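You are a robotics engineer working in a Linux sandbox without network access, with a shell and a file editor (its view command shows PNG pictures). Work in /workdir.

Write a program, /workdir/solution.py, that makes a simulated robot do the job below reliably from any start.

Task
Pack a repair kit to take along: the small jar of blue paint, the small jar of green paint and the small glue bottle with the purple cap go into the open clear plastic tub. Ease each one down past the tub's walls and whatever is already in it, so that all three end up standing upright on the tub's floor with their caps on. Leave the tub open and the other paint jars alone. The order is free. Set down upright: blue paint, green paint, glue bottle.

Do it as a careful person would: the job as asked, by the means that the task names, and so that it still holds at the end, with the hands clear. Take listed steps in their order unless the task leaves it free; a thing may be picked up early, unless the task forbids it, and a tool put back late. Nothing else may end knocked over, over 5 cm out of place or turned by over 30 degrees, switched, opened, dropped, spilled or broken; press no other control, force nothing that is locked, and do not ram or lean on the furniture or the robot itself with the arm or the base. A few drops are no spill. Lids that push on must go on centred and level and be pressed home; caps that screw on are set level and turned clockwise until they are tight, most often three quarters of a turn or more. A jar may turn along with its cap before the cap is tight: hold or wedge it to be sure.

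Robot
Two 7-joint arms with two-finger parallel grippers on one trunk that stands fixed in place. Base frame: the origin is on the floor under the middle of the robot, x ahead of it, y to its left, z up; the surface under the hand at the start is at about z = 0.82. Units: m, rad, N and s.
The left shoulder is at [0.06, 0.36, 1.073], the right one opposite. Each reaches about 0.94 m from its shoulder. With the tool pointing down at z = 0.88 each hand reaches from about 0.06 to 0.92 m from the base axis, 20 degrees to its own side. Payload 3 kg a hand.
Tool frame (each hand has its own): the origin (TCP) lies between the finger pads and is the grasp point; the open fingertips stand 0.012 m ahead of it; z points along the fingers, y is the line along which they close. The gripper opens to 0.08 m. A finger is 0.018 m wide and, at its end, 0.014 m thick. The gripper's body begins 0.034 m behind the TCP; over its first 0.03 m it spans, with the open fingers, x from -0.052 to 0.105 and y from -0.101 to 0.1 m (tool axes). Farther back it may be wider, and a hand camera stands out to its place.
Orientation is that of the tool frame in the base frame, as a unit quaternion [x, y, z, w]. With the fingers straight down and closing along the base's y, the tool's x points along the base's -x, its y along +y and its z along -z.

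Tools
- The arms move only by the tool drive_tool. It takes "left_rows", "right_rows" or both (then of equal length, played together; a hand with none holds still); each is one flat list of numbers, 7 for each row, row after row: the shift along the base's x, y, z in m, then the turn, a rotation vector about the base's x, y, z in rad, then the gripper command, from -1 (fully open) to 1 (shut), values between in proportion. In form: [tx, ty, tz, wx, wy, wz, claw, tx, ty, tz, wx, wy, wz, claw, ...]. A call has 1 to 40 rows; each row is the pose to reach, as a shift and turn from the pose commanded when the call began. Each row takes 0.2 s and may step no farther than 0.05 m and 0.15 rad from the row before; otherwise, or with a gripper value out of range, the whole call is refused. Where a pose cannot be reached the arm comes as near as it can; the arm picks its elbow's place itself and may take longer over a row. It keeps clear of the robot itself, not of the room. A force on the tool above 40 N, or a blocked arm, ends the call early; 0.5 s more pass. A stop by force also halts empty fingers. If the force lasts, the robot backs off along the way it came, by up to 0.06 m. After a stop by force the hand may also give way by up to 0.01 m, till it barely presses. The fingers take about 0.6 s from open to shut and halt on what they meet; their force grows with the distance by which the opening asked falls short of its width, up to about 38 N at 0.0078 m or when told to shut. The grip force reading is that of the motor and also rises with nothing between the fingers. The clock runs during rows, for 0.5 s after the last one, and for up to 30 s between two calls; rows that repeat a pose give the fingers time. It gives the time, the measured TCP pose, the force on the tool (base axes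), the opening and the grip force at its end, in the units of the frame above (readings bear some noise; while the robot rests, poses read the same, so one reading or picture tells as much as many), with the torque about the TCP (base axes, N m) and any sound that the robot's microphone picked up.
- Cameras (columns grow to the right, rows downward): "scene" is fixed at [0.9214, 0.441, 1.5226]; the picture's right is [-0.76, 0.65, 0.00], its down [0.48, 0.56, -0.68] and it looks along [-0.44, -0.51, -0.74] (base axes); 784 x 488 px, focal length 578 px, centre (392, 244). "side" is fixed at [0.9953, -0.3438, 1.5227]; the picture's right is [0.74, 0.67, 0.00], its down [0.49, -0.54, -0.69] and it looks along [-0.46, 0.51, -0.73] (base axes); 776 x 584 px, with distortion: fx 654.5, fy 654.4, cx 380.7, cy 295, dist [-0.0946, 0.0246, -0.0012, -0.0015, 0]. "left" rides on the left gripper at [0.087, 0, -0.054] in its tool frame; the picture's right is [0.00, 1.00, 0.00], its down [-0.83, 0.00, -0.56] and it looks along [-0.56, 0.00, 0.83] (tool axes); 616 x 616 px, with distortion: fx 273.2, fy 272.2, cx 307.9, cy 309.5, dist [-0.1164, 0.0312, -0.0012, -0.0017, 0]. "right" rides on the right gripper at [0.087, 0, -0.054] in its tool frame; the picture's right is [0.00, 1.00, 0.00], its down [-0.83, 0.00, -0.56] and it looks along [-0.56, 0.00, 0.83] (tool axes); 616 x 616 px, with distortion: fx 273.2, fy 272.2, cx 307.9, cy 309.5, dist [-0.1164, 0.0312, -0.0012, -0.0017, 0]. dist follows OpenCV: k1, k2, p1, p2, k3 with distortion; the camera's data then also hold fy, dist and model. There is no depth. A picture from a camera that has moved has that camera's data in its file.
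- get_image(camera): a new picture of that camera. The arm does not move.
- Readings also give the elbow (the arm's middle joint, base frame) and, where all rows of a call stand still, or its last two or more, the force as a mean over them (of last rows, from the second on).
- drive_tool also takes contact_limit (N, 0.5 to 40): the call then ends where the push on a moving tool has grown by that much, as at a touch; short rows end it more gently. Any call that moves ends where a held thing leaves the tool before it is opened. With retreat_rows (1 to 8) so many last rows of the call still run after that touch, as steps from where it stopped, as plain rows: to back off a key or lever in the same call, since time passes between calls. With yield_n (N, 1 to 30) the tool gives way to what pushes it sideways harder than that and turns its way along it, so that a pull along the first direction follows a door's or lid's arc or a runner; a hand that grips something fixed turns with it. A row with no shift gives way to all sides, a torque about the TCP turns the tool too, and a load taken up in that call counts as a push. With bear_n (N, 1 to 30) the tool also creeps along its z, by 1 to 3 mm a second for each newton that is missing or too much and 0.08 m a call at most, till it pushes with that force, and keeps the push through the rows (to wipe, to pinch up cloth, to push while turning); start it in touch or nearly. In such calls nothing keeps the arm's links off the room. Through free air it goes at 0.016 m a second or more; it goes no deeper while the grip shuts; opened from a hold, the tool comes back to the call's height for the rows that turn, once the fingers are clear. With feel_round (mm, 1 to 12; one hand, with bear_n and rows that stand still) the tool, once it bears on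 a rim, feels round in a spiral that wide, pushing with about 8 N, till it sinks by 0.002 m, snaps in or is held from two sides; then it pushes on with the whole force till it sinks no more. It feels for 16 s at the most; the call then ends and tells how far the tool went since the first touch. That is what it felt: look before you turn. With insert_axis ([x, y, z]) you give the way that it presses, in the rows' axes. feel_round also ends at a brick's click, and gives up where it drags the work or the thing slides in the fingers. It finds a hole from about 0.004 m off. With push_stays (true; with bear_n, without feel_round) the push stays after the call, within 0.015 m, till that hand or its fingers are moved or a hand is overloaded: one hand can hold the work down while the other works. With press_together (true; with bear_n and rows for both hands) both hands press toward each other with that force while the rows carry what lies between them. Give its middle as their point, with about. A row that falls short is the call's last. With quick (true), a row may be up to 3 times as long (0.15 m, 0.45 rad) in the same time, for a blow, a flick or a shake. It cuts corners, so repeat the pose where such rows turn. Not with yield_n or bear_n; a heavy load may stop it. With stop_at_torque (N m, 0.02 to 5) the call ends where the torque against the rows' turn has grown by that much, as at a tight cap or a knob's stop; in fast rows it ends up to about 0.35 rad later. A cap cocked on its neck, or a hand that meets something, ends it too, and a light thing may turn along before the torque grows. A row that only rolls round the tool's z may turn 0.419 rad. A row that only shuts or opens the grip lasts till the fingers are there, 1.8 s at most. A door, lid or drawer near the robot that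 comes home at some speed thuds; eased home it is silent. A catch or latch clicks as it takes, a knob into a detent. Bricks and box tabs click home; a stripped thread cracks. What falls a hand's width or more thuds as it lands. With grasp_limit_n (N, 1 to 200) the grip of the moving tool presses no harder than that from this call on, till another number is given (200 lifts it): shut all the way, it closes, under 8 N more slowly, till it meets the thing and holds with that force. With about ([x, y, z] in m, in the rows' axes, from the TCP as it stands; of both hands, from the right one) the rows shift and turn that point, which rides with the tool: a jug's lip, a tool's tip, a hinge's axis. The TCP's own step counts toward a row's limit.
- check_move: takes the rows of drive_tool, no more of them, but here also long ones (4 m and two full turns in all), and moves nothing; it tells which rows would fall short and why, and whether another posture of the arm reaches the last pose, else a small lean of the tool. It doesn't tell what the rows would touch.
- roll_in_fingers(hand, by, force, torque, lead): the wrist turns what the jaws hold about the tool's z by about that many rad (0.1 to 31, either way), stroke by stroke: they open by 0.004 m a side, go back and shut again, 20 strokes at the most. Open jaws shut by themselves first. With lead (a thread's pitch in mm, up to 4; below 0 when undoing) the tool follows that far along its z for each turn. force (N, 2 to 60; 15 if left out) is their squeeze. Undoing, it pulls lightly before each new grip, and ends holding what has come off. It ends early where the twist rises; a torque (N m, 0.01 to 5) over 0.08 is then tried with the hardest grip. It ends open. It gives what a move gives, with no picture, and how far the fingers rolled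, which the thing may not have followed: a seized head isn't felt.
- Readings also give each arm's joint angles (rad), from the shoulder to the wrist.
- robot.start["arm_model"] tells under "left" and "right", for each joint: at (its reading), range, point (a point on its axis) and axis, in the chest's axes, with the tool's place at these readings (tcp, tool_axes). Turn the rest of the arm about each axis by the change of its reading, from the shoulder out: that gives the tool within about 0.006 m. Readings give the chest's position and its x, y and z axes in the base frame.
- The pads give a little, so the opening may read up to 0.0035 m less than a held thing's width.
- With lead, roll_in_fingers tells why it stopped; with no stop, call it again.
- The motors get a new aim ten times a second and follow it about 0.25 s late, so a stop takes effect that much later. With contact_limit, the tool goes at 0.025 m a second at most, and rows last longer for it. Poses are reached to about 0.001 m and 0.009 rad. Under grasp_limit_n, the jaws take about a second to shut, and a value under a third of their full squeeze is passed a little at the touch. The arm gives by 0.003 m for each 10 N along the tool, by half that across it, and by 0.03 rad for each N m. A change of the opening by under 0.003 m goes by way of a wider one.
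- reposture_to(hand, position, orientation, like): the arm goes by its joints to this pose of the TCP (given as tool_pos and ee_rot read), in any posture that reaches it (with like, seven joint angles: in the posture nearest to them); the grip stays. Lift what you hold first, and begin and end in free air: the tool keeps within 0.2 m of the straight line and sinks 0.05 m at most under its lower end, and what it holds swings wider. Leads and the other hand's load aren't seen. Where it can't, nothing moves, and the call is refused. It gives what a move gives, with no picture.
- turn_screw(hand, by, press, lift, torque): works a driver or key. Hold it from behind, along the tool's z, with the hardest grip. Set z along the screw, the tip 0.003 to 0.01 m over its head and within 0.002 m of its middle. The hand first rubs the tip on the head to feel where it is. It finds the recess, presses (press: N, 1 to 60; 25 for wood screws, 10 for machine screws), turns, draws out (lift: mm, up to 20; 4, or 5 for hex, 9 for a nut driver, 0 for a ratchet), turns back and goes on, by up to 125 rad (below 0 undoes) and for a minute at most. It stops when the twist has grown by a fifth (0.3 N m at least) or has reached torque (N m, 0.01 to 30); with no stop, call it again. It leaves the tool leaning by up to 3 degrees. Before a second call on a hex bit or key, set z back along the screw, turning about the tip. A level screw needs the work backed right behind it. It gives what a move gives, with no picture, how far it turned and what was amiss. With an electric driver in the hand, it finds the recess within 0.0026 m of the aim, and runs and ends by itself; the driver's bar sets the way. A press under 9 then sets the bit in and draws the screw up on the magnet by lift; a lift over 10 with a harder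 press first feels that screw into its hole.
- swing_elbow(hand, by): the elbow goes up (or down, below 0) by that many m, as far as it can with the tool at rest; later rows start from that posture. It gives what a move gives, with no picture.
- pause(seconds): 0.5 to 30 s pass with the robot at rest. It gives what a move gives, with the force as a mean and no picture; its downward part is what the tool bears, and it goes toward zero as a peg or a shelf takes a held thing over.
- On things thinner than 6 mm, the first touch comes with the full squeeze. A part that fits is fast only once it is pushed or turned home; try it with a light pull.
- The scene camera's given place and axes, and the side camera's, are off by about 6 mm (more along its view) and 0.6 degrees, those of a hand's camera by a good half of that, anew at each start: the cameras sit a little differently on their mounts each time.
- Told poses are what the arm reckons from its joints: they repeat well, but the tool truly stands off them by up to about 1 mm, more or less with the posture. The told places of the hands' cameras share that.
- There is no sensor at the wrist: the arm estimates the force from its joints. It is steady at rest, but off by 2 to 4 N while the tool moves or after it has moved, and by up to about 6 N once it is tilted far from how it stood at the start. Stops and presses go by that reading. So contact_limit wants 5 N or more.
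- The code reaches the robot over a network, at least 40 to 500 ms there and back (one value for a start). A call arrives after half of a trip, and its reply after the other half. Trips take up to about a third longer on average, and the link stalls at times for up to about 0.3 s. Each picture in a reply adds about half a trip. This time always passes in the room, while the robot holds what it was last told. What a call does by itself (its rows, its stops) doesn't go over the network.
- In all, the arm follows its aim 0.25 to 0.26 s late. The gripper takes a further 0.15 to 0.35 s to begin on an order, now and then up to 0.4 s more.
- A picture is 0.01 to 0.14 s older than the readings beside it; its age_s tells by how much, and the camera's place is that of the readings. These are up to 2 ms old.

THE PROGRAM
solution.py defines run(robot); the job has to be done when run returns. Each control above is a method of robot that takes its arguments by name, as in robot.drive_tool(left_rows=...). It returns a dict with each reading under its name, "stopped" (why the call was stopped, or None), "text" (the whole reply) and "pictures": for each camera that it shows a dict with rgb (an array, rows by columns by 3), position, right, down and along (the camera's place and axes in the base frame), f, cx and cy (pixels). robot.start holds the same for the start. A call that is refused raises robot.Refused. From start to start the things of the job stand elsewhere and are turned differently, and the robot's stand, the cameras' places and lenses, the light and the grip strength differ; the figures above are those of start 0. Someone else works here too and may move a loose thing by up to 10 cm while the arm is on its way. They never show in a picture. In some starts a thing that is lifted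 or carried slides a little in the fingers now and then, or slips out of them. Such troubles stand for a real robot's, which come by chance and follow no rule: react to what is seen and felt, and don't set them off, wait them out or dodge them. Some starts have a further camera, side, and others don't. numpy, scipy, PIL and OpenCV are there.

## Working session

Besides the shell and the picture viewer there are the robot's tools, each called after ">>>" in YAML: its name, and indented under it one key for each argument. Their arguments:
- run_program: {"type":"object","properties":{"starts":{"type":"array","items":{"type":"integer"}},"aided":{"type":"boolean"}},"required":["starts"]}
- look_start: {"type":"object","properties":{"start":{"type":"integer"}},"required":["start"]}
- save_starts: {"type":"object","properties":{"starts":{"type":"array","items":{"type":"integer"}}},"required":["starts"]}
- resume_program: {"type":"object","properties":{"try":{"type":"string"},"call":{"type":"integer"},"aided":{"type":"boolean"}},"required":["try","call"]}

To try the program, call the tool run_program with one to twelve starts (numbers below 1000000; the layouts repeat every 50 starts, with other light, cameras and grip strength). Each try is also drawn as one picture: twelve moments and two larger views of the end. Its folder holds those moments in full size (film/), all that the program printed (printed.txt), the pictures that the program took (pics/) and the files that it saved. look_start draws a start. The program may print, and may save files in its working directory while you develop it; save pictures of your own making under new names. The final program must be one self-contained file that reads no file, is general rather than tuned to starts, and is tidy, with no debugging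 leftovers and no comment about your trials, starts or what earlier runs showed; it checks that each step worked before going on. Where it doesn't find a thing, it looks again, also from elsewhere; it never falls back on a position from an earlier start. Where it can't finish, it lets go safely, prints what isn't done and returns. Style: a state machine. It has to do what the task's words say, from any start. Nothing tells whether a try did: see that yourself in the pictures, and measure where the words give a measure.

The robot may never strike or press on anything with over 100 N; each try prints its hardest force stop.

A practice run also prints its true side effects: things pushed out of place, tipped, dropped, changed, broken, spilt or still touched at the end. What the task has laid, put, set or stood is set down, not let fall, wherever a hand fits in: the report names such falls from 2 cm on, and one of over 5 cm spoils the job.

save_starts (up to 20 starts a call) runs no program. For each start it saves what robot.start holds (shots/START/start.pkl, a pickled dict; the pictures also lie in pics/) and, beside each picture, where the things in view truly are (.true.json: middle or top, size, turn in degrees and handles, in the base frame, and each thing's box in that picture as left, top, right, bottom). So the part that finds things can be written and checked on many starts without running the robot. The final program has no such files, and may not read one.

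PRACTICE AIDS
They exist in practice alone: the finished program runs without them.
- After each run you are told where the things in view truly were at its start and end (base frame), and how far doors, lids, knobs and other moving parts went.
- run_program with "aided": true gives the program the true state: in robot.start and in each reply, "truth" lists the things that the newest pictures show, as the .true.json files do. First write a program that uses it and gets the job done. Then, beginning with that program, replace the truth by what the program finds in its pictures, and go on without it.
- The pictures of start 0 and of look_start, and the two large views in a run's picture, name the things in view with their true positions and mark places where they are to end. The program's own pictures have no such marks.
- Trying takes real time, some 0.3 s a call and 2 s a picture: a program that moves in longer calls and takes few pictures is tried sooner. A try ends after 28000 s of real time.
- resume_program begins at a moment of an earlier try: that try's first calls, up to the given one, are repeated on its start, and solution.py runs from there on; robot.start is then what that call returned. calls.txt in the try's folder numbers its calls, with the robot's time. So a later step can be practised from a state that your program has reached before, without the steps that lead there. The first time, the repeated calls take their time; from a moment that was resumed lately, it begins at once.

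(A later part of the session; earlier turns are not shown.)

```bash
cd /workdir && wc -l src/*.py && cat mk.sh && cat src/a_head.py
```

```text
  138 src/a_head.py
  194 src/b_camera.py
  325 src/c_sight.py
  444 src/d_plan.py
  101 src/e_body.py
  448 src/f_job.py
 1650 total
#!/bin/sh
cd /workdir; cat src/[a-f]_*.py $@ > solution.py; python3 -c "import solution"
"""Pack the blue paint, the green paint and the glue bottle upright into the clear tub.

The hand cameras are calibrated on the bench's grain, and the things and the tub are found by fitting their outlines.
A state machine then moves one thing at a time, and looks or feels after each step whether it worked.
"""
import copy
import itertools
from dataclasses import dataclass, replace
from enum import Enum, auto
from functools import cached_property

import cv2
import numpy as np
from scipy.optimize import least_squares
from scipy.spatial.transform import Rotation

UP = np.array([0.0, 0.0, 1.0])
HANDS = ("left", "right")
SIDE = {"left": 1.0, "right": -1.0}

BENCH_Z = 0.82
BENCH_AREA = ((0.50, 1.04), (-0.55, 0.60))      # the part of the bench that is searched

RIM_Z = BENCH_Z + 0.061
FLOOR_Z = BENCH_Z + 0.004
RIM_OUTER = (0.0805, 0.0447, 0.024)             # half length, half width, corner radius
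RIM_INNER = (0.075, 0.0392, 0.018)
FLAT_FLOOR = (0.067, 0.031, 0.012)
WALL_TAPER = 0.07


@dataclass(frozen=True)
class Shape:
    """A round thing with a cap; heights count from its foot."""
    radius: float
    shoulder: float
    cap_radius: float
    cap_middle: float
    height: float
    grip_at: float
    parts: tuple        # the cap and the body's coloured band as they show: from, to, radius
    tones: tuple        # how these two look

    def depth(self, tilt):
        """How far its lowest point lies under the middle of its foot."""
        return self.radius * np.abs(np.sin(tilt)) + self.height * np.maximum(-np.cos(tilt), 0)


JAR = Shape(radius=0.017, shoulder=0.039, cap_radius=0.016, cap_middle=0.0475, height=0.053, grip_at=0.048,
            parts=((0.042, 0.0525, 0.0156), (0.002, 0.035, 0.016)), tones=("black", "not wood"))
BOTTLE = Shape(radius=0.0135, shoulder=0.053, cap_radius=0.010, cap_middle=0.072, height=0.088, grip_at=0.066,
               parts=((0.056, 0.0877, 0.0098), (0.007, 0.045, 0.0135)), tones=("purple", "purple"))
BLUE, GREEN, GLUE, OTHER = "blue paint", "green paint", "glue bottle", "other paint"
KIT = (BLUE, GREEN, GLUE)
SHAPES = {BLUE: JAR, GREEN: JAR, GLUE: BOTTLE, OTHER: JAR}


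@dataclass(frozen=True, eq=False)
class Thing:
    name: str
    foot: np.ndarray
    axis: np.ndarray

    @property
    def shape(self):
        return SHAPES[self.name]

    @property
    def tilt(self):
        return float(np.arccos(np.clip(self.axis[2], -1, 1)))

    @property
    def heading(self):
        return float(np.arctan2(self.axis[1], self.axis[0]))

    @property
    def upright(self):
        return self.tilt < 0.15

    @property
    def middle(self):
        return self.at(self.shape.height / 2)

    @property
    def level(self):
        """The height of its lowest point."""
        return self.foot[2] - self.shape.depth(self.tilt)

    def at(self, height):
        return self.foot + height * self.axis


@dataclass(frozen=True, eq=False)
class Tub:
    centre: np.ndarray
    yaw: float

    def to_local(self, points):
        c, s = np.cos(self.yaw), np.sin(self.yaw)
        return (np.asarray(points)[..., :2] - self.centre) @ np.array([[c, -s], [s, c]])

    def to_base(self, local, z):
        c, s = np.cos(self.yaw), np.sin(self.yaw)
        flat = self.centre + np.asarray(local, float) @ np.array([[c, s], [-s, c]])
        return np.concatenate([flat, np.full_like(flat[..., :1], z)], axis=-1)

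    def outside(self, points, outline):
        """Signed level distance from one of the tub's rounded outlines."""
        over = np.abs(self.to_local(points)) - (np.array(outline[:2]) - outline[2])
        return corner_distance(over[..., 0], over[..., 1]) - outline[2]

    @property
    def middle(self):
        return np.r_[self.centre, RIM_Z]

    @property
    def surroundings(self):
        return [(middle - 0.13, middle + 0.13) for middle in self.centre]

    def ground(self, points):
        """The height of the tub's floor or of the bench, whichever is under each point."""
        return np.where(self.outside(points, RIM_INNER) < 0, FLOOR_Z, BENCH_Z)

    def holds(self, thing):
        return self.outside(thing.middle, RIM_INNER) < 0

    def offset_from(self, other):
        turn = abs(np.sin(self.yaw - other.yaw))
        return np.linalg.norm(self.centre - other.centre) + 0.05 * turn


def corner_distance(a, b):
    """Signed distance from the region where both a and b are negative."""
    return np.hypot(np.maximum(a, 0), np.maximum(b, 0)) + np.minimum(np.maximum(a, b), 0)


def direction(tilt, heading):
    return np.stack([np.sin(tilt) * np.cos(heading), np.sin(tilt) * np.sin(heading), np.cos(tilt)], axis=-1)
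```

```bash
cd /workdir && cat src/d_plan.py
```

```text
# ---------------------------------------------------------------- hand geometry and planning

PAD_AHEAD = 0.0035
PAD_HALF = 0.0085
WRIST_REACH = 0.707
CLUTTER_HEIGHT = 0.02
DETOUR_COST = 15.0
YAWS = np.radians(np.arange(0, 360, 10))
LEANS = np.radians([0, 10, -10, 18, -18, 25, -25])
STEEP_LEANS = np.radians([-50, -45, -40, -30, -15, 0, 10, 20, 27, 33, 40])
SLOTS = [(-0.042, 0.0), (0.0, 0.0), (0.042, 0.0)]
TUB_OPENING = 0.02
TUB_LEAN = np.radians(48)
TUB_LIFT = 0.11
# The tub's tip in degrees, how far its lip is drawn back, and its height over the bench.
TIPPING_STAGES = ((55, 0.0, TUB_LIFT), (72, 0.0, 0.006), (88, 0.0, 0.006), (100, 0.0, 0.006), (112, 0.0, 0.006),
                  (112, 0.04, 0.008), (112, 0.04, 0.05), (55, 0.0, TUB_LIFT))
SPARE_SLOTS = [(along, across) for along in np.linspace(-0.048, 0.048, 9) for across in (-0.004, 0.004)]


@dataclass(frozen=True, eq=False)
class Pose:
    """The TCP's place, the hand's turn about the vertical, and its lean about the closing line (camera side down)."""
    position: np.ndarray
    yaw: float
    lean: float

    @property
    def axes(self):
        return tool_axes(self.yaw, self.lean)

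    def moved(self, shift):
        return replace(self, position=self.position + shift)

    def at_height(self, z):
        return self.moved((z - self.position[2]) * UP)


def tool_axes(yaw, lean):
    """Columns: the tool's x, y and z in the base frame. Takes arrays too."""
    yaw, lean = np.broadcast_arrays(yaw, lean)
    ahead = np.stack([np.cos(yaw), np.sin(yaw), 0 * yaw], axis=-1)
    c, s = np.cos(lean)[..., None], np.sin(lean)[..., None]
    return np.stack([-c * ahead - s * UP, np.cross(UP, ahead), s * ahead - c * UP], axis=-1)


def finger_points(gap):
    """Points on the outside of the fingers, in the tool frame."""
    points = [(x, side * (gap / 2 + thick), 0.012) for x in (-0.009, 0, 0.009) for thick in (0, 0.007) for side in (-1, 1)]
    for z in (0.012, 0.004, -0.005, -0.008, -0.011, -0.014, -0.018, -0.023, -0.03):
        thick = np.interp(-z, [0.005, 0.023], [0.0145, 0.0264])
        points += [(x, side * (gap / 2 + thick), z) for x in (-0.0095, 0, 0.0095) for side in (-1, 1)]
    return np.array(points)


PALM_POINTS = np.array(
    [(side * x, y, z) for x, z in ((0.019, -0.034), (0.025, -0.045), (0.033, -0.09))
     for y in np.linspace(-0.102, 0.102, 21) for side in (-1, 1)]
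    + [(x, y, z) for x, z in ((-0.053, -0.045), (-0.035, -0.045), (0.07, -0.056), (0.09, -0.047), (0.106, -0.062))
       for y in np.linspace(-0.017, 0.017, 3)])


def in_base(points, tcp, axes):
    return tcp[..., None, :] + points @ np.swapaxes(axes, -1, -2)


def room_beside(points, thing):
    """How far each point is from the thing, when it comes down from above."""
    shape = thing.shape
    if thing.upright:
        offset = points - thing.foot
        level = np.linalg.norm(offset[..., :2], axis=-1)
        return np.minimum(corner_distance(level - shape.radius, offset[..., 2] - shape.shoulder),
                          corner_distance(level - shape.cap_radius, offset[..., 2] - shape.height))
    offsets = [points - thing.at(height) for height in np.linspace(0.004, shape.height - 0.004, 8)]
    return np.min([np.linalg.norm(np.maximum(offset, [-1, -1, 0]), axis=-1) for offset in offsets], axis=0) - shape.radius


@dataclass(frozen=True, eq=False)
class Scene:
    """What is known to stand on the bench."""
    tub: Tub
    things: tuple
    bench: BenchMap

    def without(self, thing):
        return replace(self, things=tuple(other for other in self.things if other is not thing))

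    def plus(self, thing):
        return replace(self, things=(*self.things, thing))

    def with_tub_at(self, tub):
        """The scene after the tub has been moved, with all that is in it."""
        tub = replace(tub, yaw=self.tub.yaw + wrapped(2 * (tub.yaw - self.tub.yaw)) / 2)
        turn = Rotation.from_rotvec((tub.yaw - self.tub.yaw) * UP)
        things = [Thing(thing.name, tub.to_base(self.tub.to_local(thing.foot), thing.foot[2]), turn.apply(thing.axis))
                  if self.tub.holds(thing) and tub.offset_from(self.tub) > 0.006 else thing for thing in self.things]
        return replace(self, tub=tub, things=tuple(things))

    def named(self, name):
        return next((thing for thing in self.things if thing.name == name), None)

    @property
    def missing(self):
        return [name for name in KIT if self.named(name) is None]

    def room_at(self, points):
        """How far each point is from the tub's walls, the things and the clutter, when it comes down from above."""
        z = points[..., 2]
        inward = -self.tub.outside(points, RIM_INNER) - WALL_TAPER * np.maximum(RIM_Z - z, 0)
        walls = corner_distance(np.maximum(inward, self.tub.outside(points, RIM_OUTER)), z - RIM_Z)
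        clutter = corner_distance(self.bench.look_up(self.bench.clear, points), z - BENCH_Z - CLUTTER_HEIGHT)
        bulk = self.bench.look_up(self.bench.bulk, points) - 0.01
        return np.min([walls, clutter, bulk, *(room_beside(points, thing) for thing in self.things)], axis=0)

    def room_for(self, thing):
        """The gap that the thing would keep to everything else."""
        ring = thing.shape.radius * direction(np.full(24, np.pi / 2), np.linspace(0, 2 * np.pi, 24, endpoint=False))
        outline = np.concatenate([thing.at(h) + ring for h in np.linspace(0, thing.shape.height, 4)])
        outline[:, 2] = BENCH_Z + 0.02
        if self.tub.holds(thing):
            return min(self.room_at(outline).min(), 0.002 - self.tub.outside(outline, FLAT_FLOOR).max())
        return min(self.room_at(outline).min(), self.bench.look_up(self.bench.openness, outline).min())

    def top_along(self, start, end):
        """The height of the tallest thing near the level line between two points."""
        line = np.linspace(start, end, 30)
        tops = [max(thing.at(thing.shape.height)[2], thing.foot[2] + thing.shape.radius) for thing in self.things
                if np.linalg.norm((line - thing.middle)[:, :2], axis=-1).min() < 0.06]
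        if self.tub.outside(line, RIM_OUTER).min() < 0.05:
            tops.append(RIM_Z)
        return max([BENCH_Z + CLUTTER_HEIGHT, *tops])


class Reach:
    """What one arm can reach, from its shoulder's place and its links' lengths."""

    def __init__(self, hand, start):
        chest = np.array(start["chest axes"]).T
        self.shoulder = np.array(start["chest position"]) + chest @ np.array(start["arm_model"][hand]["point"][0])
        self.idle_turn = -SIDE[hand] * np.pi / 4

    def unwound(self, position, yaw):
        """The yaw, by whole turns brought within the wrist's travel."""
        offset = position - self.shoulder
        middle = np.arctan2(offset[1], offset[0]) + self.idle_turn
        return middle + wrapped(yaw - middle)

    def wrist(self, position, axes):
        """The wrist's middle, and the hand's turn counted from the arm's own direction."""
        flange = position - 0.207 * axes[..., 2]
        x, y = (((flange - self.shoulder) * axes[..., k]).sum(axis=-1, keepdims=True) for k in (0, 1))
        return flange - 0.088 * (x * axes[..., 0] + y * axes[..., 1]) / np.hypot(x, y), np.arctan2(-y, -x)[..., 0]

    def strain(self, position, axes):
        """A cost of the pose and of the way up from it: infinite out of reach, and growing near the limits."""
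        (low, turn), (high, _) = self.wrist(position, axes), self.wrist(position + 0.1 * UP, axes)
        stretch = np.maximum(*(np.linalg.norm(wrist - self.shoulder, axis=-1) for wrist in (low, high)))
        twist = wrapped(turn - self.idle_turn)
        cost = (np.maximum(stretch - 0.68, 0) / 0.02) ** 2 + 0.25 * (twist + self.idle_turn) ** 2
        possible = (stretch < WRIST_REACH) & (np.abs(twist) < np.radians(138)) & (low[..., 2] > BENCH_Z + 0.12)
        return np.where(possible, cost, np.inf)


def wrapped(angle):
    return (angle + np.pi) % (2 * np.pi) - np.pi


def tightness(room, least, ample):
    return np.where(room < least, np.inf, 4 * (np.maximum(ample - room, 0) / (ample - least)) ** 2)


def crowding(scene, thing, tcp, axes, gap):
    """A cost of hand poses about the thing for the room that they leave; infinite where the hand doesn't fit."""
    fingers, palm = in_base(finger_points(gap), tcp, axes), in_base(PALM_POINTS, tcp, axes)
    inside = scene.tub.holds(thing)
    room = scene.room_at(np.concatenate([fingers, palm], axis=-2)).min(axis=-1)
    fits = ((fingers[..., 2].min(axis=-1) > (FLOOR_Z if inside else BENCH_Z) + 0.002)
            & (palm[..., 2].min(axis=-1) > BENCH_Z + 0.006) & (room_beside(palm, thing).min(axis=-1) > 0.002))
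    return np.where(fits, tightness(room, 0.002, 0.007 if inside else 0.015), np.inf)


@dataclass(frozen=True, eq=False)
class Grasp:
    """One way to hold a thing."""
    cost: float
    hand: str
    pose: Pose
    height: float       # of the pads' middle along the thing
    width: float        # of the thing between the pads
    opening: float      # of the fingers on their way round it
    foot: np.ndarray    # of the thing, in the tool frame
    axis: np.ndarray    # of the thing, in the tool frame

    def resembles(self, other):
        return (self.hand == other.hand and np.linalg.norm(self.pose.position - other.pose.position) < 0.005
                and np.abs(self.pose.axes - other.pose.axes).max() < 0.1)

    def turns_for(self, goal, free_yaws):
        """The hand's yaws and leans that give the thing the goal's direction."""
        x, y, z = self.axis
        if abs(y) > 0.5:
            return [] if goal.upright else [(np.array([goal.heading - y * np.pi / 2]), lean) for lean in LEANS[:3]]
        upright_lean = np.arctan2(-x, -z)
        if goal.upright:
            return [(free_yaws, upright_lean)]
        backward = upright_lean < 0
        return [(np.array([goal.heading + np.pi * backward]), upright_lean + goal.tilt * (1 if backward else -1))]


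def holds_on(thing):
    """Where the pads can go: height along the thing, its width there, rise over its axis, cost and the hand's yaws."""
    shape = thing.shape
    cap, body = (shape.grip_at, 2 * shape.cap_radius), (0.022, 2 * shape.radius)
    if thing.upright:
        return [(*cap, 0.0, 0.0, None)]
    holds = [(*cap, 0.002, 0.0, 0), (*cap, 0.006, 3.0, 0), (*body, 0.002, 2.0, 0), (*body, 0.006, 4.0, 0)]
    holds += [(height, 2 * shape.radius, 0.026 - shape.radius, 9.0, 0) for height in (0.012, shape.shoulder - 0.01)]
    if shape is JAR and thing.tilt > 1.4:
        holds += [(shape.height / 2, shape.height, rise, 5.0 + 300 * rise, np.pi / 2) for rise in (0.003, 0.01, 0.014)]
    return [(*hold, np.array([thing.heading + turn + flip])) for *hold, turn in holds for flip in (0, np.pi)]


def grasp_options(reaches, scene, thing):
    """The ways in which a hand can take the thing; `scene` holds everything else."""
    leans, options = LEANS if thing.upright else STEEP_LEANS, []
    for (height, width, rise, penalty, yaws), spare in itertools.product(holds_on(thing), (0.02, 0.006)):
        yaws = YAWS + scene.tub.yaw if yaws is None else yaws
        axes = tool_axes(yaws[None, :], leans[:, None])
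        tcp = thing.at(height) + rise * UP - PAD_AHEAD * axes[..., 2]
        room_cost = crowding(scene, thing, tcp, axes, width + spare) + penalty + (1.5 if spare < 0.01 else 0.0)
        for hand, reach in reaches.items():
            cost = room_cost + reach.strain(tcp, axes)
            options += [Grasp(cost[i, j], hand, Pose(tcp[i, j], yaws[j], leans[i]), height, width, width + spare,
                              (thing.foot - tcp[i, j]) @ axes[i, j], thing.axis @ axes[i, j])
                        for i, j in enumerate(cost.argmin(axis=1)) if np.isfinite(cost[i, j])]
    best = {}
    for grasp in sorted(options, key=lambda option: option.cost):
        best.setdefault((grasp.hand, grasp.pose.lean, grasp.height, *np.round(grasp.axis, 1)), grasp)
    return list(best.values())


def later_grasps(shape):
    """The holds that a thing will allow once it has been stood up within reach."""
    return [Grasp(DETOUR_COST, hand, Pose(np.zeros(3), 0.0, lean), shape.grip_at, 2 * shape.cap_radius, 0.0,
                  PAD_AHEAD * UP - shape.grip_at * UP @ tool_axes(0.0, lean), UP @ tool_axes(0.0, lean))
            for hand in HANDS for lean in LEANS]


@dataclass(frozen=True, eq=False)
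class Transfer:
    """One pick and one place by one hand."""
    cost: float
    thing: Thing
    grasp: Grasp
    goal: Thing
    place: Pose

    @property
    def release_gap(self):
        return self.grasp.width + 0.005

    @property
    def slack(self):
        """How far the thing can slide down in the fingers and still be held."""
        return self.thing.shape.height - self.grasp.height + PAD_HALF


def transfers(reaches, scene, thing, grasps, goal):
    """For each grasp that allows it, the best way to set the thing down at the goal."""
    if scene.room_for(goal) < (0.003 if scene.tub.holds(goal) else 0.015):
        return []
    found = []
    for grasp in grasps:
        for yaws, lean in grasp.turns_for(goal, YAWS + scene.tub.yaw):
            if abs(lean) > np.radians(66) or (scene.tub.holds(goal) and not thing.upright):
                continue
            axes = tool_axes(yaws, lean)
            tcp = goal.foot - axes @ grasp.foot
            cost = reaches[grasp.hand].strain(tcp, axes)
            if np.isfinite(cost).any():
                cost = cost + crowding(scene, goal, tcp, axes, grasp.width + 0.005)
                cost, k = cost + grasp.cost + 5 * (lean ** 2 + grasp.pose.lean ** 2), cost.argmin()
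                if np.isfinite(cost[k]):
                    found.append(Transfer(cost[k], thing, grasp, goal, Pose(tcp[k], yaws[k], lean)))
    return found


def cheapest(options):
    return min((option.cost for option in options), default=np.inf)


def packing_transfers(reaches, scene, todo):
    """Ways to set the first thing into the tub, each with the cost of packing the rest after it added."""
    grasps = [grasp_options(reaches, scene.without(thing), thing) if thing.upright else [] for thing in todo]
    grasps[1:] = [own + later_grasps(thing.shape) for own, thing in zip(grasps[1:], todo[1:])]

    def ways(scene, k, slots, left_out):
        rest, found = scene.without(todo[k]), []
        for slot in slots:
            goal = Thing(todo[k].name, scene.tub.to_base(slot, FLOOR_Z), UP)
            options = transfers(reaches, rest, todo[k], grasps[k], goal)
            if options and k + 1 < len(todo):
                later = min(cheapest(ways(rest.plus(goal), k + 1, slots, left_out)), left_out)
                options = [replace(option, cost=option.cost + later) for option in options]
            found += [option for option in options if np.isfinite(option.cost)]
        return found

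    return (ways(scene, 0, SLOTS, np.inf) or (len(todo) < 3 and ways(scene, 0, SPARE_SLOTS, np.inf))
            or ways(scene, 0, SLOTS, 100.0))


def free_spots(scene, near, count):
    """Bare places on the bench, apart from each other: open ones near the given point and near the robot first."""
    cells = scene.bench.grid[::2, ::2].reshape(-1, 3)
    room = np.min([scene.bench.look_up(scene.bench.openness, cells), scene.room_at(cells + 0.02 * UP),
                   cells[:, 0] - scene.bench.front - 0.03], axis=0)
    cost = (np.linalg.norm((cells - near)[:, :2], axis=-1) + 0.5 * np.abs(cells[:, 1])
            + 3 * np.maximum(cells[:, 0] - 0.74, 0) + 5 * np.maximum(0.07 - room, 0))
    spots = []
    for k in np.argsort(cost):
        if len(spots) < count and room[k] > 0.04 and all(np.linalg.norm(cells[k] - spot) > 0.04 for spot in spots):
            spots.append(cells[k])
    return spots


def standing_transfers(reaches, scene, thing, grasps):
    """Ways to stand the thing on the bench where a hand can take it on from; `scene` holds everything else."""
    found = []
    for spot in free_spots(scene, thing.middle, 10):
        goal = Thing(thing.name, spot, UP)
        options = transfers(reaches, scene, thing, grasps, goal)
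        if options:
            onward = min(cheapest(packing_transfers(reaches, scene.plus(goal), [goal])), 2 * DETOUR_COST)
            onward += 10 * np.linalg.norm(spot - thing.foot)
            found += [replace(option, cost=option.cost + onward) for option in options]
    return found


def laying_transfers(reaches, scene, thing, grasps):
    """Ways to lay the thing on the bench so that it can be stood up from there; `scene` holds everything else."""
    found = []
    for spot, heading in itertools.product(free_spots(scene, thing.middle, 6), np.radians([90, 120, 240, 270])):
        axis = direction(np.pi / 2, heading)
        goal = Thing(thing.name, spot + thing.shape.radius * UP - thing.shape.height / 2 * axis, axis)
        options = transfers(reaches, scene, thing, grasps, goal)
        if options and np.linalg.norm(goal.foot - thing.foot) + np.linalg.norm(goal.at(0.06) - thing.at(0.06)) > 0.03:
            stood = Thing(thing.name, spot, UP)
            onward = cheapest(transfers(reaches, scene, goal, grasp_options(reaches, scene, goal), stood))
            onward += 10 * np.linalg.norm(spot - thing.foot)
            found += [replace(option, cost=option.cost + onward) for option in options if np.isfinite(onward)]
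    return found


def ranked(options):
    return sorted(options, key=lambda option: option.cost)[:6]


def next_transfers(reaches, scene, todo, later):
    """What can be done next toward packing the things to do, with room left for the later ones; the best first."""
    for thing in todo:
        rest = scene.without(thing)
        if thing.upright and thing.name in KIT:
            others = [other for other in (*todo, *later) if other is not thing and other.name in KIT]
            yield from ranked(packing_transfers(reaches, scene, [thing, *others]))
        grasps = grasp_options(reaches, rest, thing)
        yield from ranked(standing_transfers(reaches, rest, thing, grasps))
        if not thing.upright:
            yield from ranked(laying_transfers(reaches, rest, thing, grasps))


def unpacking_transfers(reaches, scene, packed):
    """Ways to stand one of the packed things back on the bench."""
    for thing in packed:
        rest = scene.without(thing)
        yield from ranked(standing_transfers(reaches, rest, thing, grasp_options(reaches, rest, thing)))


@dataclass(frozen=True, eq=False)
class Tipping:
    """How one hand takes the tub by its wall, lets its contents slide onto the bench, and lifts it off them."""
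    cost: float
    hand: str
    pick: Pose
    route: tuple


def run_outs(scene, count):
    """Places for the tub's lip, with headings, beyond which the bench is free and within reach; the freest first."""
    lips, found = scene.bench.grid[::6, ::6].reshape(-1, 3), []
    for heading in np.radians(np.arange(80, 281, 20)):
        lane = lips[:, None] + np.linspace(0.02, 0.12, 5)[:, None] * direction(np.pi / 2, heading)
        room = np.min([scene.room_at(lane + 0.01 * UP), scene.bench.look_up(scene.bench.openness, lane) + 0.03,
                       lane[..., 0] - scene.bench.front - 0.02, 0.84 - lane[..., 0], 0.5 - np.abs(lane[..., 1])], axis=(0, 2))
        cost = tightness(room, 0.03, 0.1) + 3 * np.linalg.norm(lips[:, :2] - scene.tub.centre, axis=-1)
        found += [(cost[k], lips[k], heading) for k in np.argsort(cost)[:count] if np.isfinite(cost[k])]
    return found


def tub_picks(reaches, scene):
    """Grips on a long wall near one end of the tub, with the fingers leaning toward the other end."""
    tub = scene.tub
    for end, side, lean in itertools.product((-1, 1), (-1, 1), (-TUB_LEAN, TUB_LEAN)):
        tcp = tub.to_base([0.037 * end, 0.041 * side], RIM_Z - 0.004)
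        pick = Pose(tcp, tub.yaw + np.pi * (end * lean > 0), lean)
        hand_points = in_base(np.r_[finger_points(TUB_OPENING), PALM_POINTS], tcp, pick.axes)
        if scene.room_at(hand_points).min() > 0.002 and hand_points[:, 2].min() > BENCH_Z + 0.006:
            for hand, reach in reaches.items():
                yield reach.strain(tcp, pick.axes), hand, pick, tub.to_base([-end * RIM_OUTER[0], 0.0], RIM_Z)


def tippings(reaches, scene):
    """Ways to empty the tub onto the bench, the best first."""
    rim = rim_outline(RIM_OUTER, [np.r_[scene.tub.centre, scene.tub.yaw]])[0]
    foot = rim_outline(RIM_INNER, [np.r_[scene.tub.centre, scene.tub.yaw]])[0] + (BENCH_Z - RIM_Z) * UP
    rest = Scene(Tub(np.zeros(2), 0.0), tuple(thing for thing in scene.things if not scene.tub.holds(thing)), scene.bench)
    lanes, found = run_outs(scene, 6), []
    for pick_cost, hand, pick, lip in tub_picks(reaches, scene):
        shell, lip = ((points - pick.position) @ pick.axes for points in (np.r_[rim, foot], lip))
        for cost, spot, heading in lanes if np.isfinite(pick_cost) else ():
            route = []
            for tip, back, height in TIPPING_STAGES:
                pose = Pose(spot, heading + np.pi * (pick.lean < 0), pick.lean - np.sign(pick.lean) * np.radians(tip))
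                pose = pose.moved(-pose.axes @ lip - back * direction(np.pi / 2, heading))
                pose = pose.at_height(BENCH_Z + height - (shell @ pose.axes.T)[:, 2].min())
                palm = in_base(PALM_POINTS, pose.position, pose.axes)
                room = min(rest.room_at(np.r_[in_base(shell, pose.position, pose.axes), palm]).min(), palm[:, 2].min() - BENCH_Z - 0.03)
                cost = cost + (reaches[hand].strain(pose.position, pose.axes) + tightness(room, 0.005, 0.03)) / 4
                route.append(pose)
            if np.isfinite(cost):
                found.append(Tipping(pick_cost + cost + 5 * max(pose.lean ** 2 for pose in route), hand, pick, tuple(route)))
    return sorted(found, key=lambda tipping: tipping.cost)


def viewpoint(reach, target, distance, yaw, lean):
    """A pose, turned about as given, from which the hand's camera looks nearly straight down on the target."""
    yaws, leans = yaw + YAWS, np.radians([0, 8, 16, 24])
    axes = tool_axes(yaws[None, :], leans[:, None])
    tcp = target - axes @ (np.array([0.087, 0.0, -0.054]) + distance * np.array([-0.276, 0.0, 0.961]))
    cost = reach.strain(tcp, axes) + wrapped(YAWS) ** 2 + 10 * leans[:, None] ** 2 + 3 * (leans[:, None] - lean) ** 2
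    i, j = np.unravel_index(cost.argmin(), cost.shape)
    return cost[i, j], Pose(tcp[i, j], yaws[j], leans[i])
```

```bash
cd /workdir && cat src/e_body.py
```

```text
# ---------------------------------------------------------------- motion

OPEN = 0.08
SHUT = 0.0
TRAVEL_Z = BENCH_Z + 0.16


class Body:
    """The two arms: straight moves between poses, the grippers, the hand cameras and the latest readings."""

    def __init__(self, robot):
        self.robot = robot
        self.reading = robot.start
        self.reach = {hand: Reach(hand, robot.start) for hand in HANDS}
        self.asked_gap = {hand: OPEN for hand in HANDS}
        self.mount = {hand: np.zeros(6) for hand in HANDS}

    def axes(self, hand):
        return Rotation.from_quat(self.reading[hand + "_ee_rot"]).as_matrix()

    def pose(self, hand):
        axes = self.axes(hand)
        yaw = np.arctan2(-axes[0, 1], axes[1, 1])
        lean = np.arctan2(axes[0, 2] * np.cos(yaw) + axes[1, 2] * np.sin(yaw), -axes[2, 2])
        return Pose(np.array(self.reading[hand + "_tool_pos"]), yaw, lean)

    def gap(self, hand):
        return self.reading[hand + "_finger_gap"]

    def look(self, hand):
        picture = self.robot.get_image(camera=hand)["pictures"][hand]
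        return View(picture, self.mount[hand], hand_mask(picture["rgb"].shape, self.gap(hand)))

    def corners(self, hand, poses):
        """Place, yaw and lean of the present pose and of the given ones."""
        return [np.r_[pose.position, self.reach[hand].unwound(pose.position, pose.yaw), pose.lean]
                for pose in (self.pose(hand), *poses)]

    def path(self, hand, poses, speed):
        """Place, yaw and lean for each row of a move through the poses; each leg starts and ends softly."""
        corners, states = self.corners(hand, poses), []
        for start, end in itertools.pairwise(corners):
            shift, turn = np.linalg.norm((end - start)[:3]), np.linalg.norm((end - start)[3:])
            rows = max(shift / (0.2 * speed), turn / min(0.13, speed))
            weights = np.r_[0.5, np.ones(int(np.ceil(max(rows - 1, 0)))), 0.5]
            states += [start + (end - start) * part for part in np.cumsum(weights) / weights.sum()]
        return states + corners[-1:]

    def rows(self, hand, states):
        start, back = self.pose(hand).position, self.axes(hand).T
        claw = 1 - 2 * self.asked_gap[hand] / OPEN
        return [float(value) for state in states for value in
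                (*(state[:3] - start), *Rotation.from_matrix(tool_axes(*state[3:]) @ back).as_rotvec(), claw)]

    def can_follow(self, hand, poses):
        states = [start + (end - start) * part for start, end in itertools.pairwise(self.corners(hand, poses))
                  for part in (1 / 3, 2 / 3, 1.0)]
        try:
            reply = self.robot.check_move(**{hand + "_rows": self.rows(hand, states)})
        except self.robot.Refused:
            return False
        return hand + " hand would fall short" not in reply

    def move_hands(self, routes, speed=0.2, **options):
        """Drive each hand through its poses; True if nothing stopped the move and all hands got there."""
        paths = {hand: self.path(hand, poses, speed) for hand, poses in routes.items()}
        length = max(map(len, paths.values()))
        paths = {hand: path + path[-1:] * (length - len(path)) for hand, path in paths.items()}
        for part in np.array_split(np.arange(length), -(-length // 22)):
            rows = {hand + "_rows": self.rows(hand, [path[k] for k in part]) for hand, path in paths.items()}
            self.reading = self.robot.drive_tool(**rows, **options)
            if self.reading["stopped"]:
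                return False
        return all(np.linalg.norm(self.pose(hand).position - poses[-1].position) < 0.004 for hand, poses in routes.items())

    def move(self, hand, *poses, gap=None, speed=0.2, **options):
        if gap is not None:
            self.asked_gap[hand] = gap
        return self.move_hands({hand: poses}, speed, **options)

    def way_to(self, hand, pose):
        """Poses that bring the hand to the given one over the top of everything on the bench."""
        here = self.pose(hand)
        before = [here.at_height(TRAVEL_Z)] if here.position[2] < TRAVEL_Z - 0.01 else []
        after = [pose.at_height(TRAVEL_Z)] if pose.position[2] < TRAVEL_Z - 0.01 else []
        return [*before, *after, pose]

    def park(self, *hands):
        spots = {hand: Pose(np.array([0.45, 0.48 * SIDE[hand], 1.08]), 0.0, 0.0) for hand in hands}
        routes = {hand: self.way_to(hand, spot) for hand, spot in spots.items()
                  if np.linalg.norm(self.pose(hand).position - spot.position) > 0.02}
        return not routes or self.move_hands(routes)

    def grip(self, hand, *gaps):
        """Take the fingers through the openings, one a row, with the arm at rest."""
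        rows = [float(value) for gap in (*gaps, gaps[-1]) for value in (0, 0, 0, 0, 0, 0, 1 - 2 * gap / OPEN)]
        self.asked_gap[hand] = gaps[-1]
        self.reading = self.robot.drive_tool(**{hand + "_rows": rows})
        return self.gap(hand)
```

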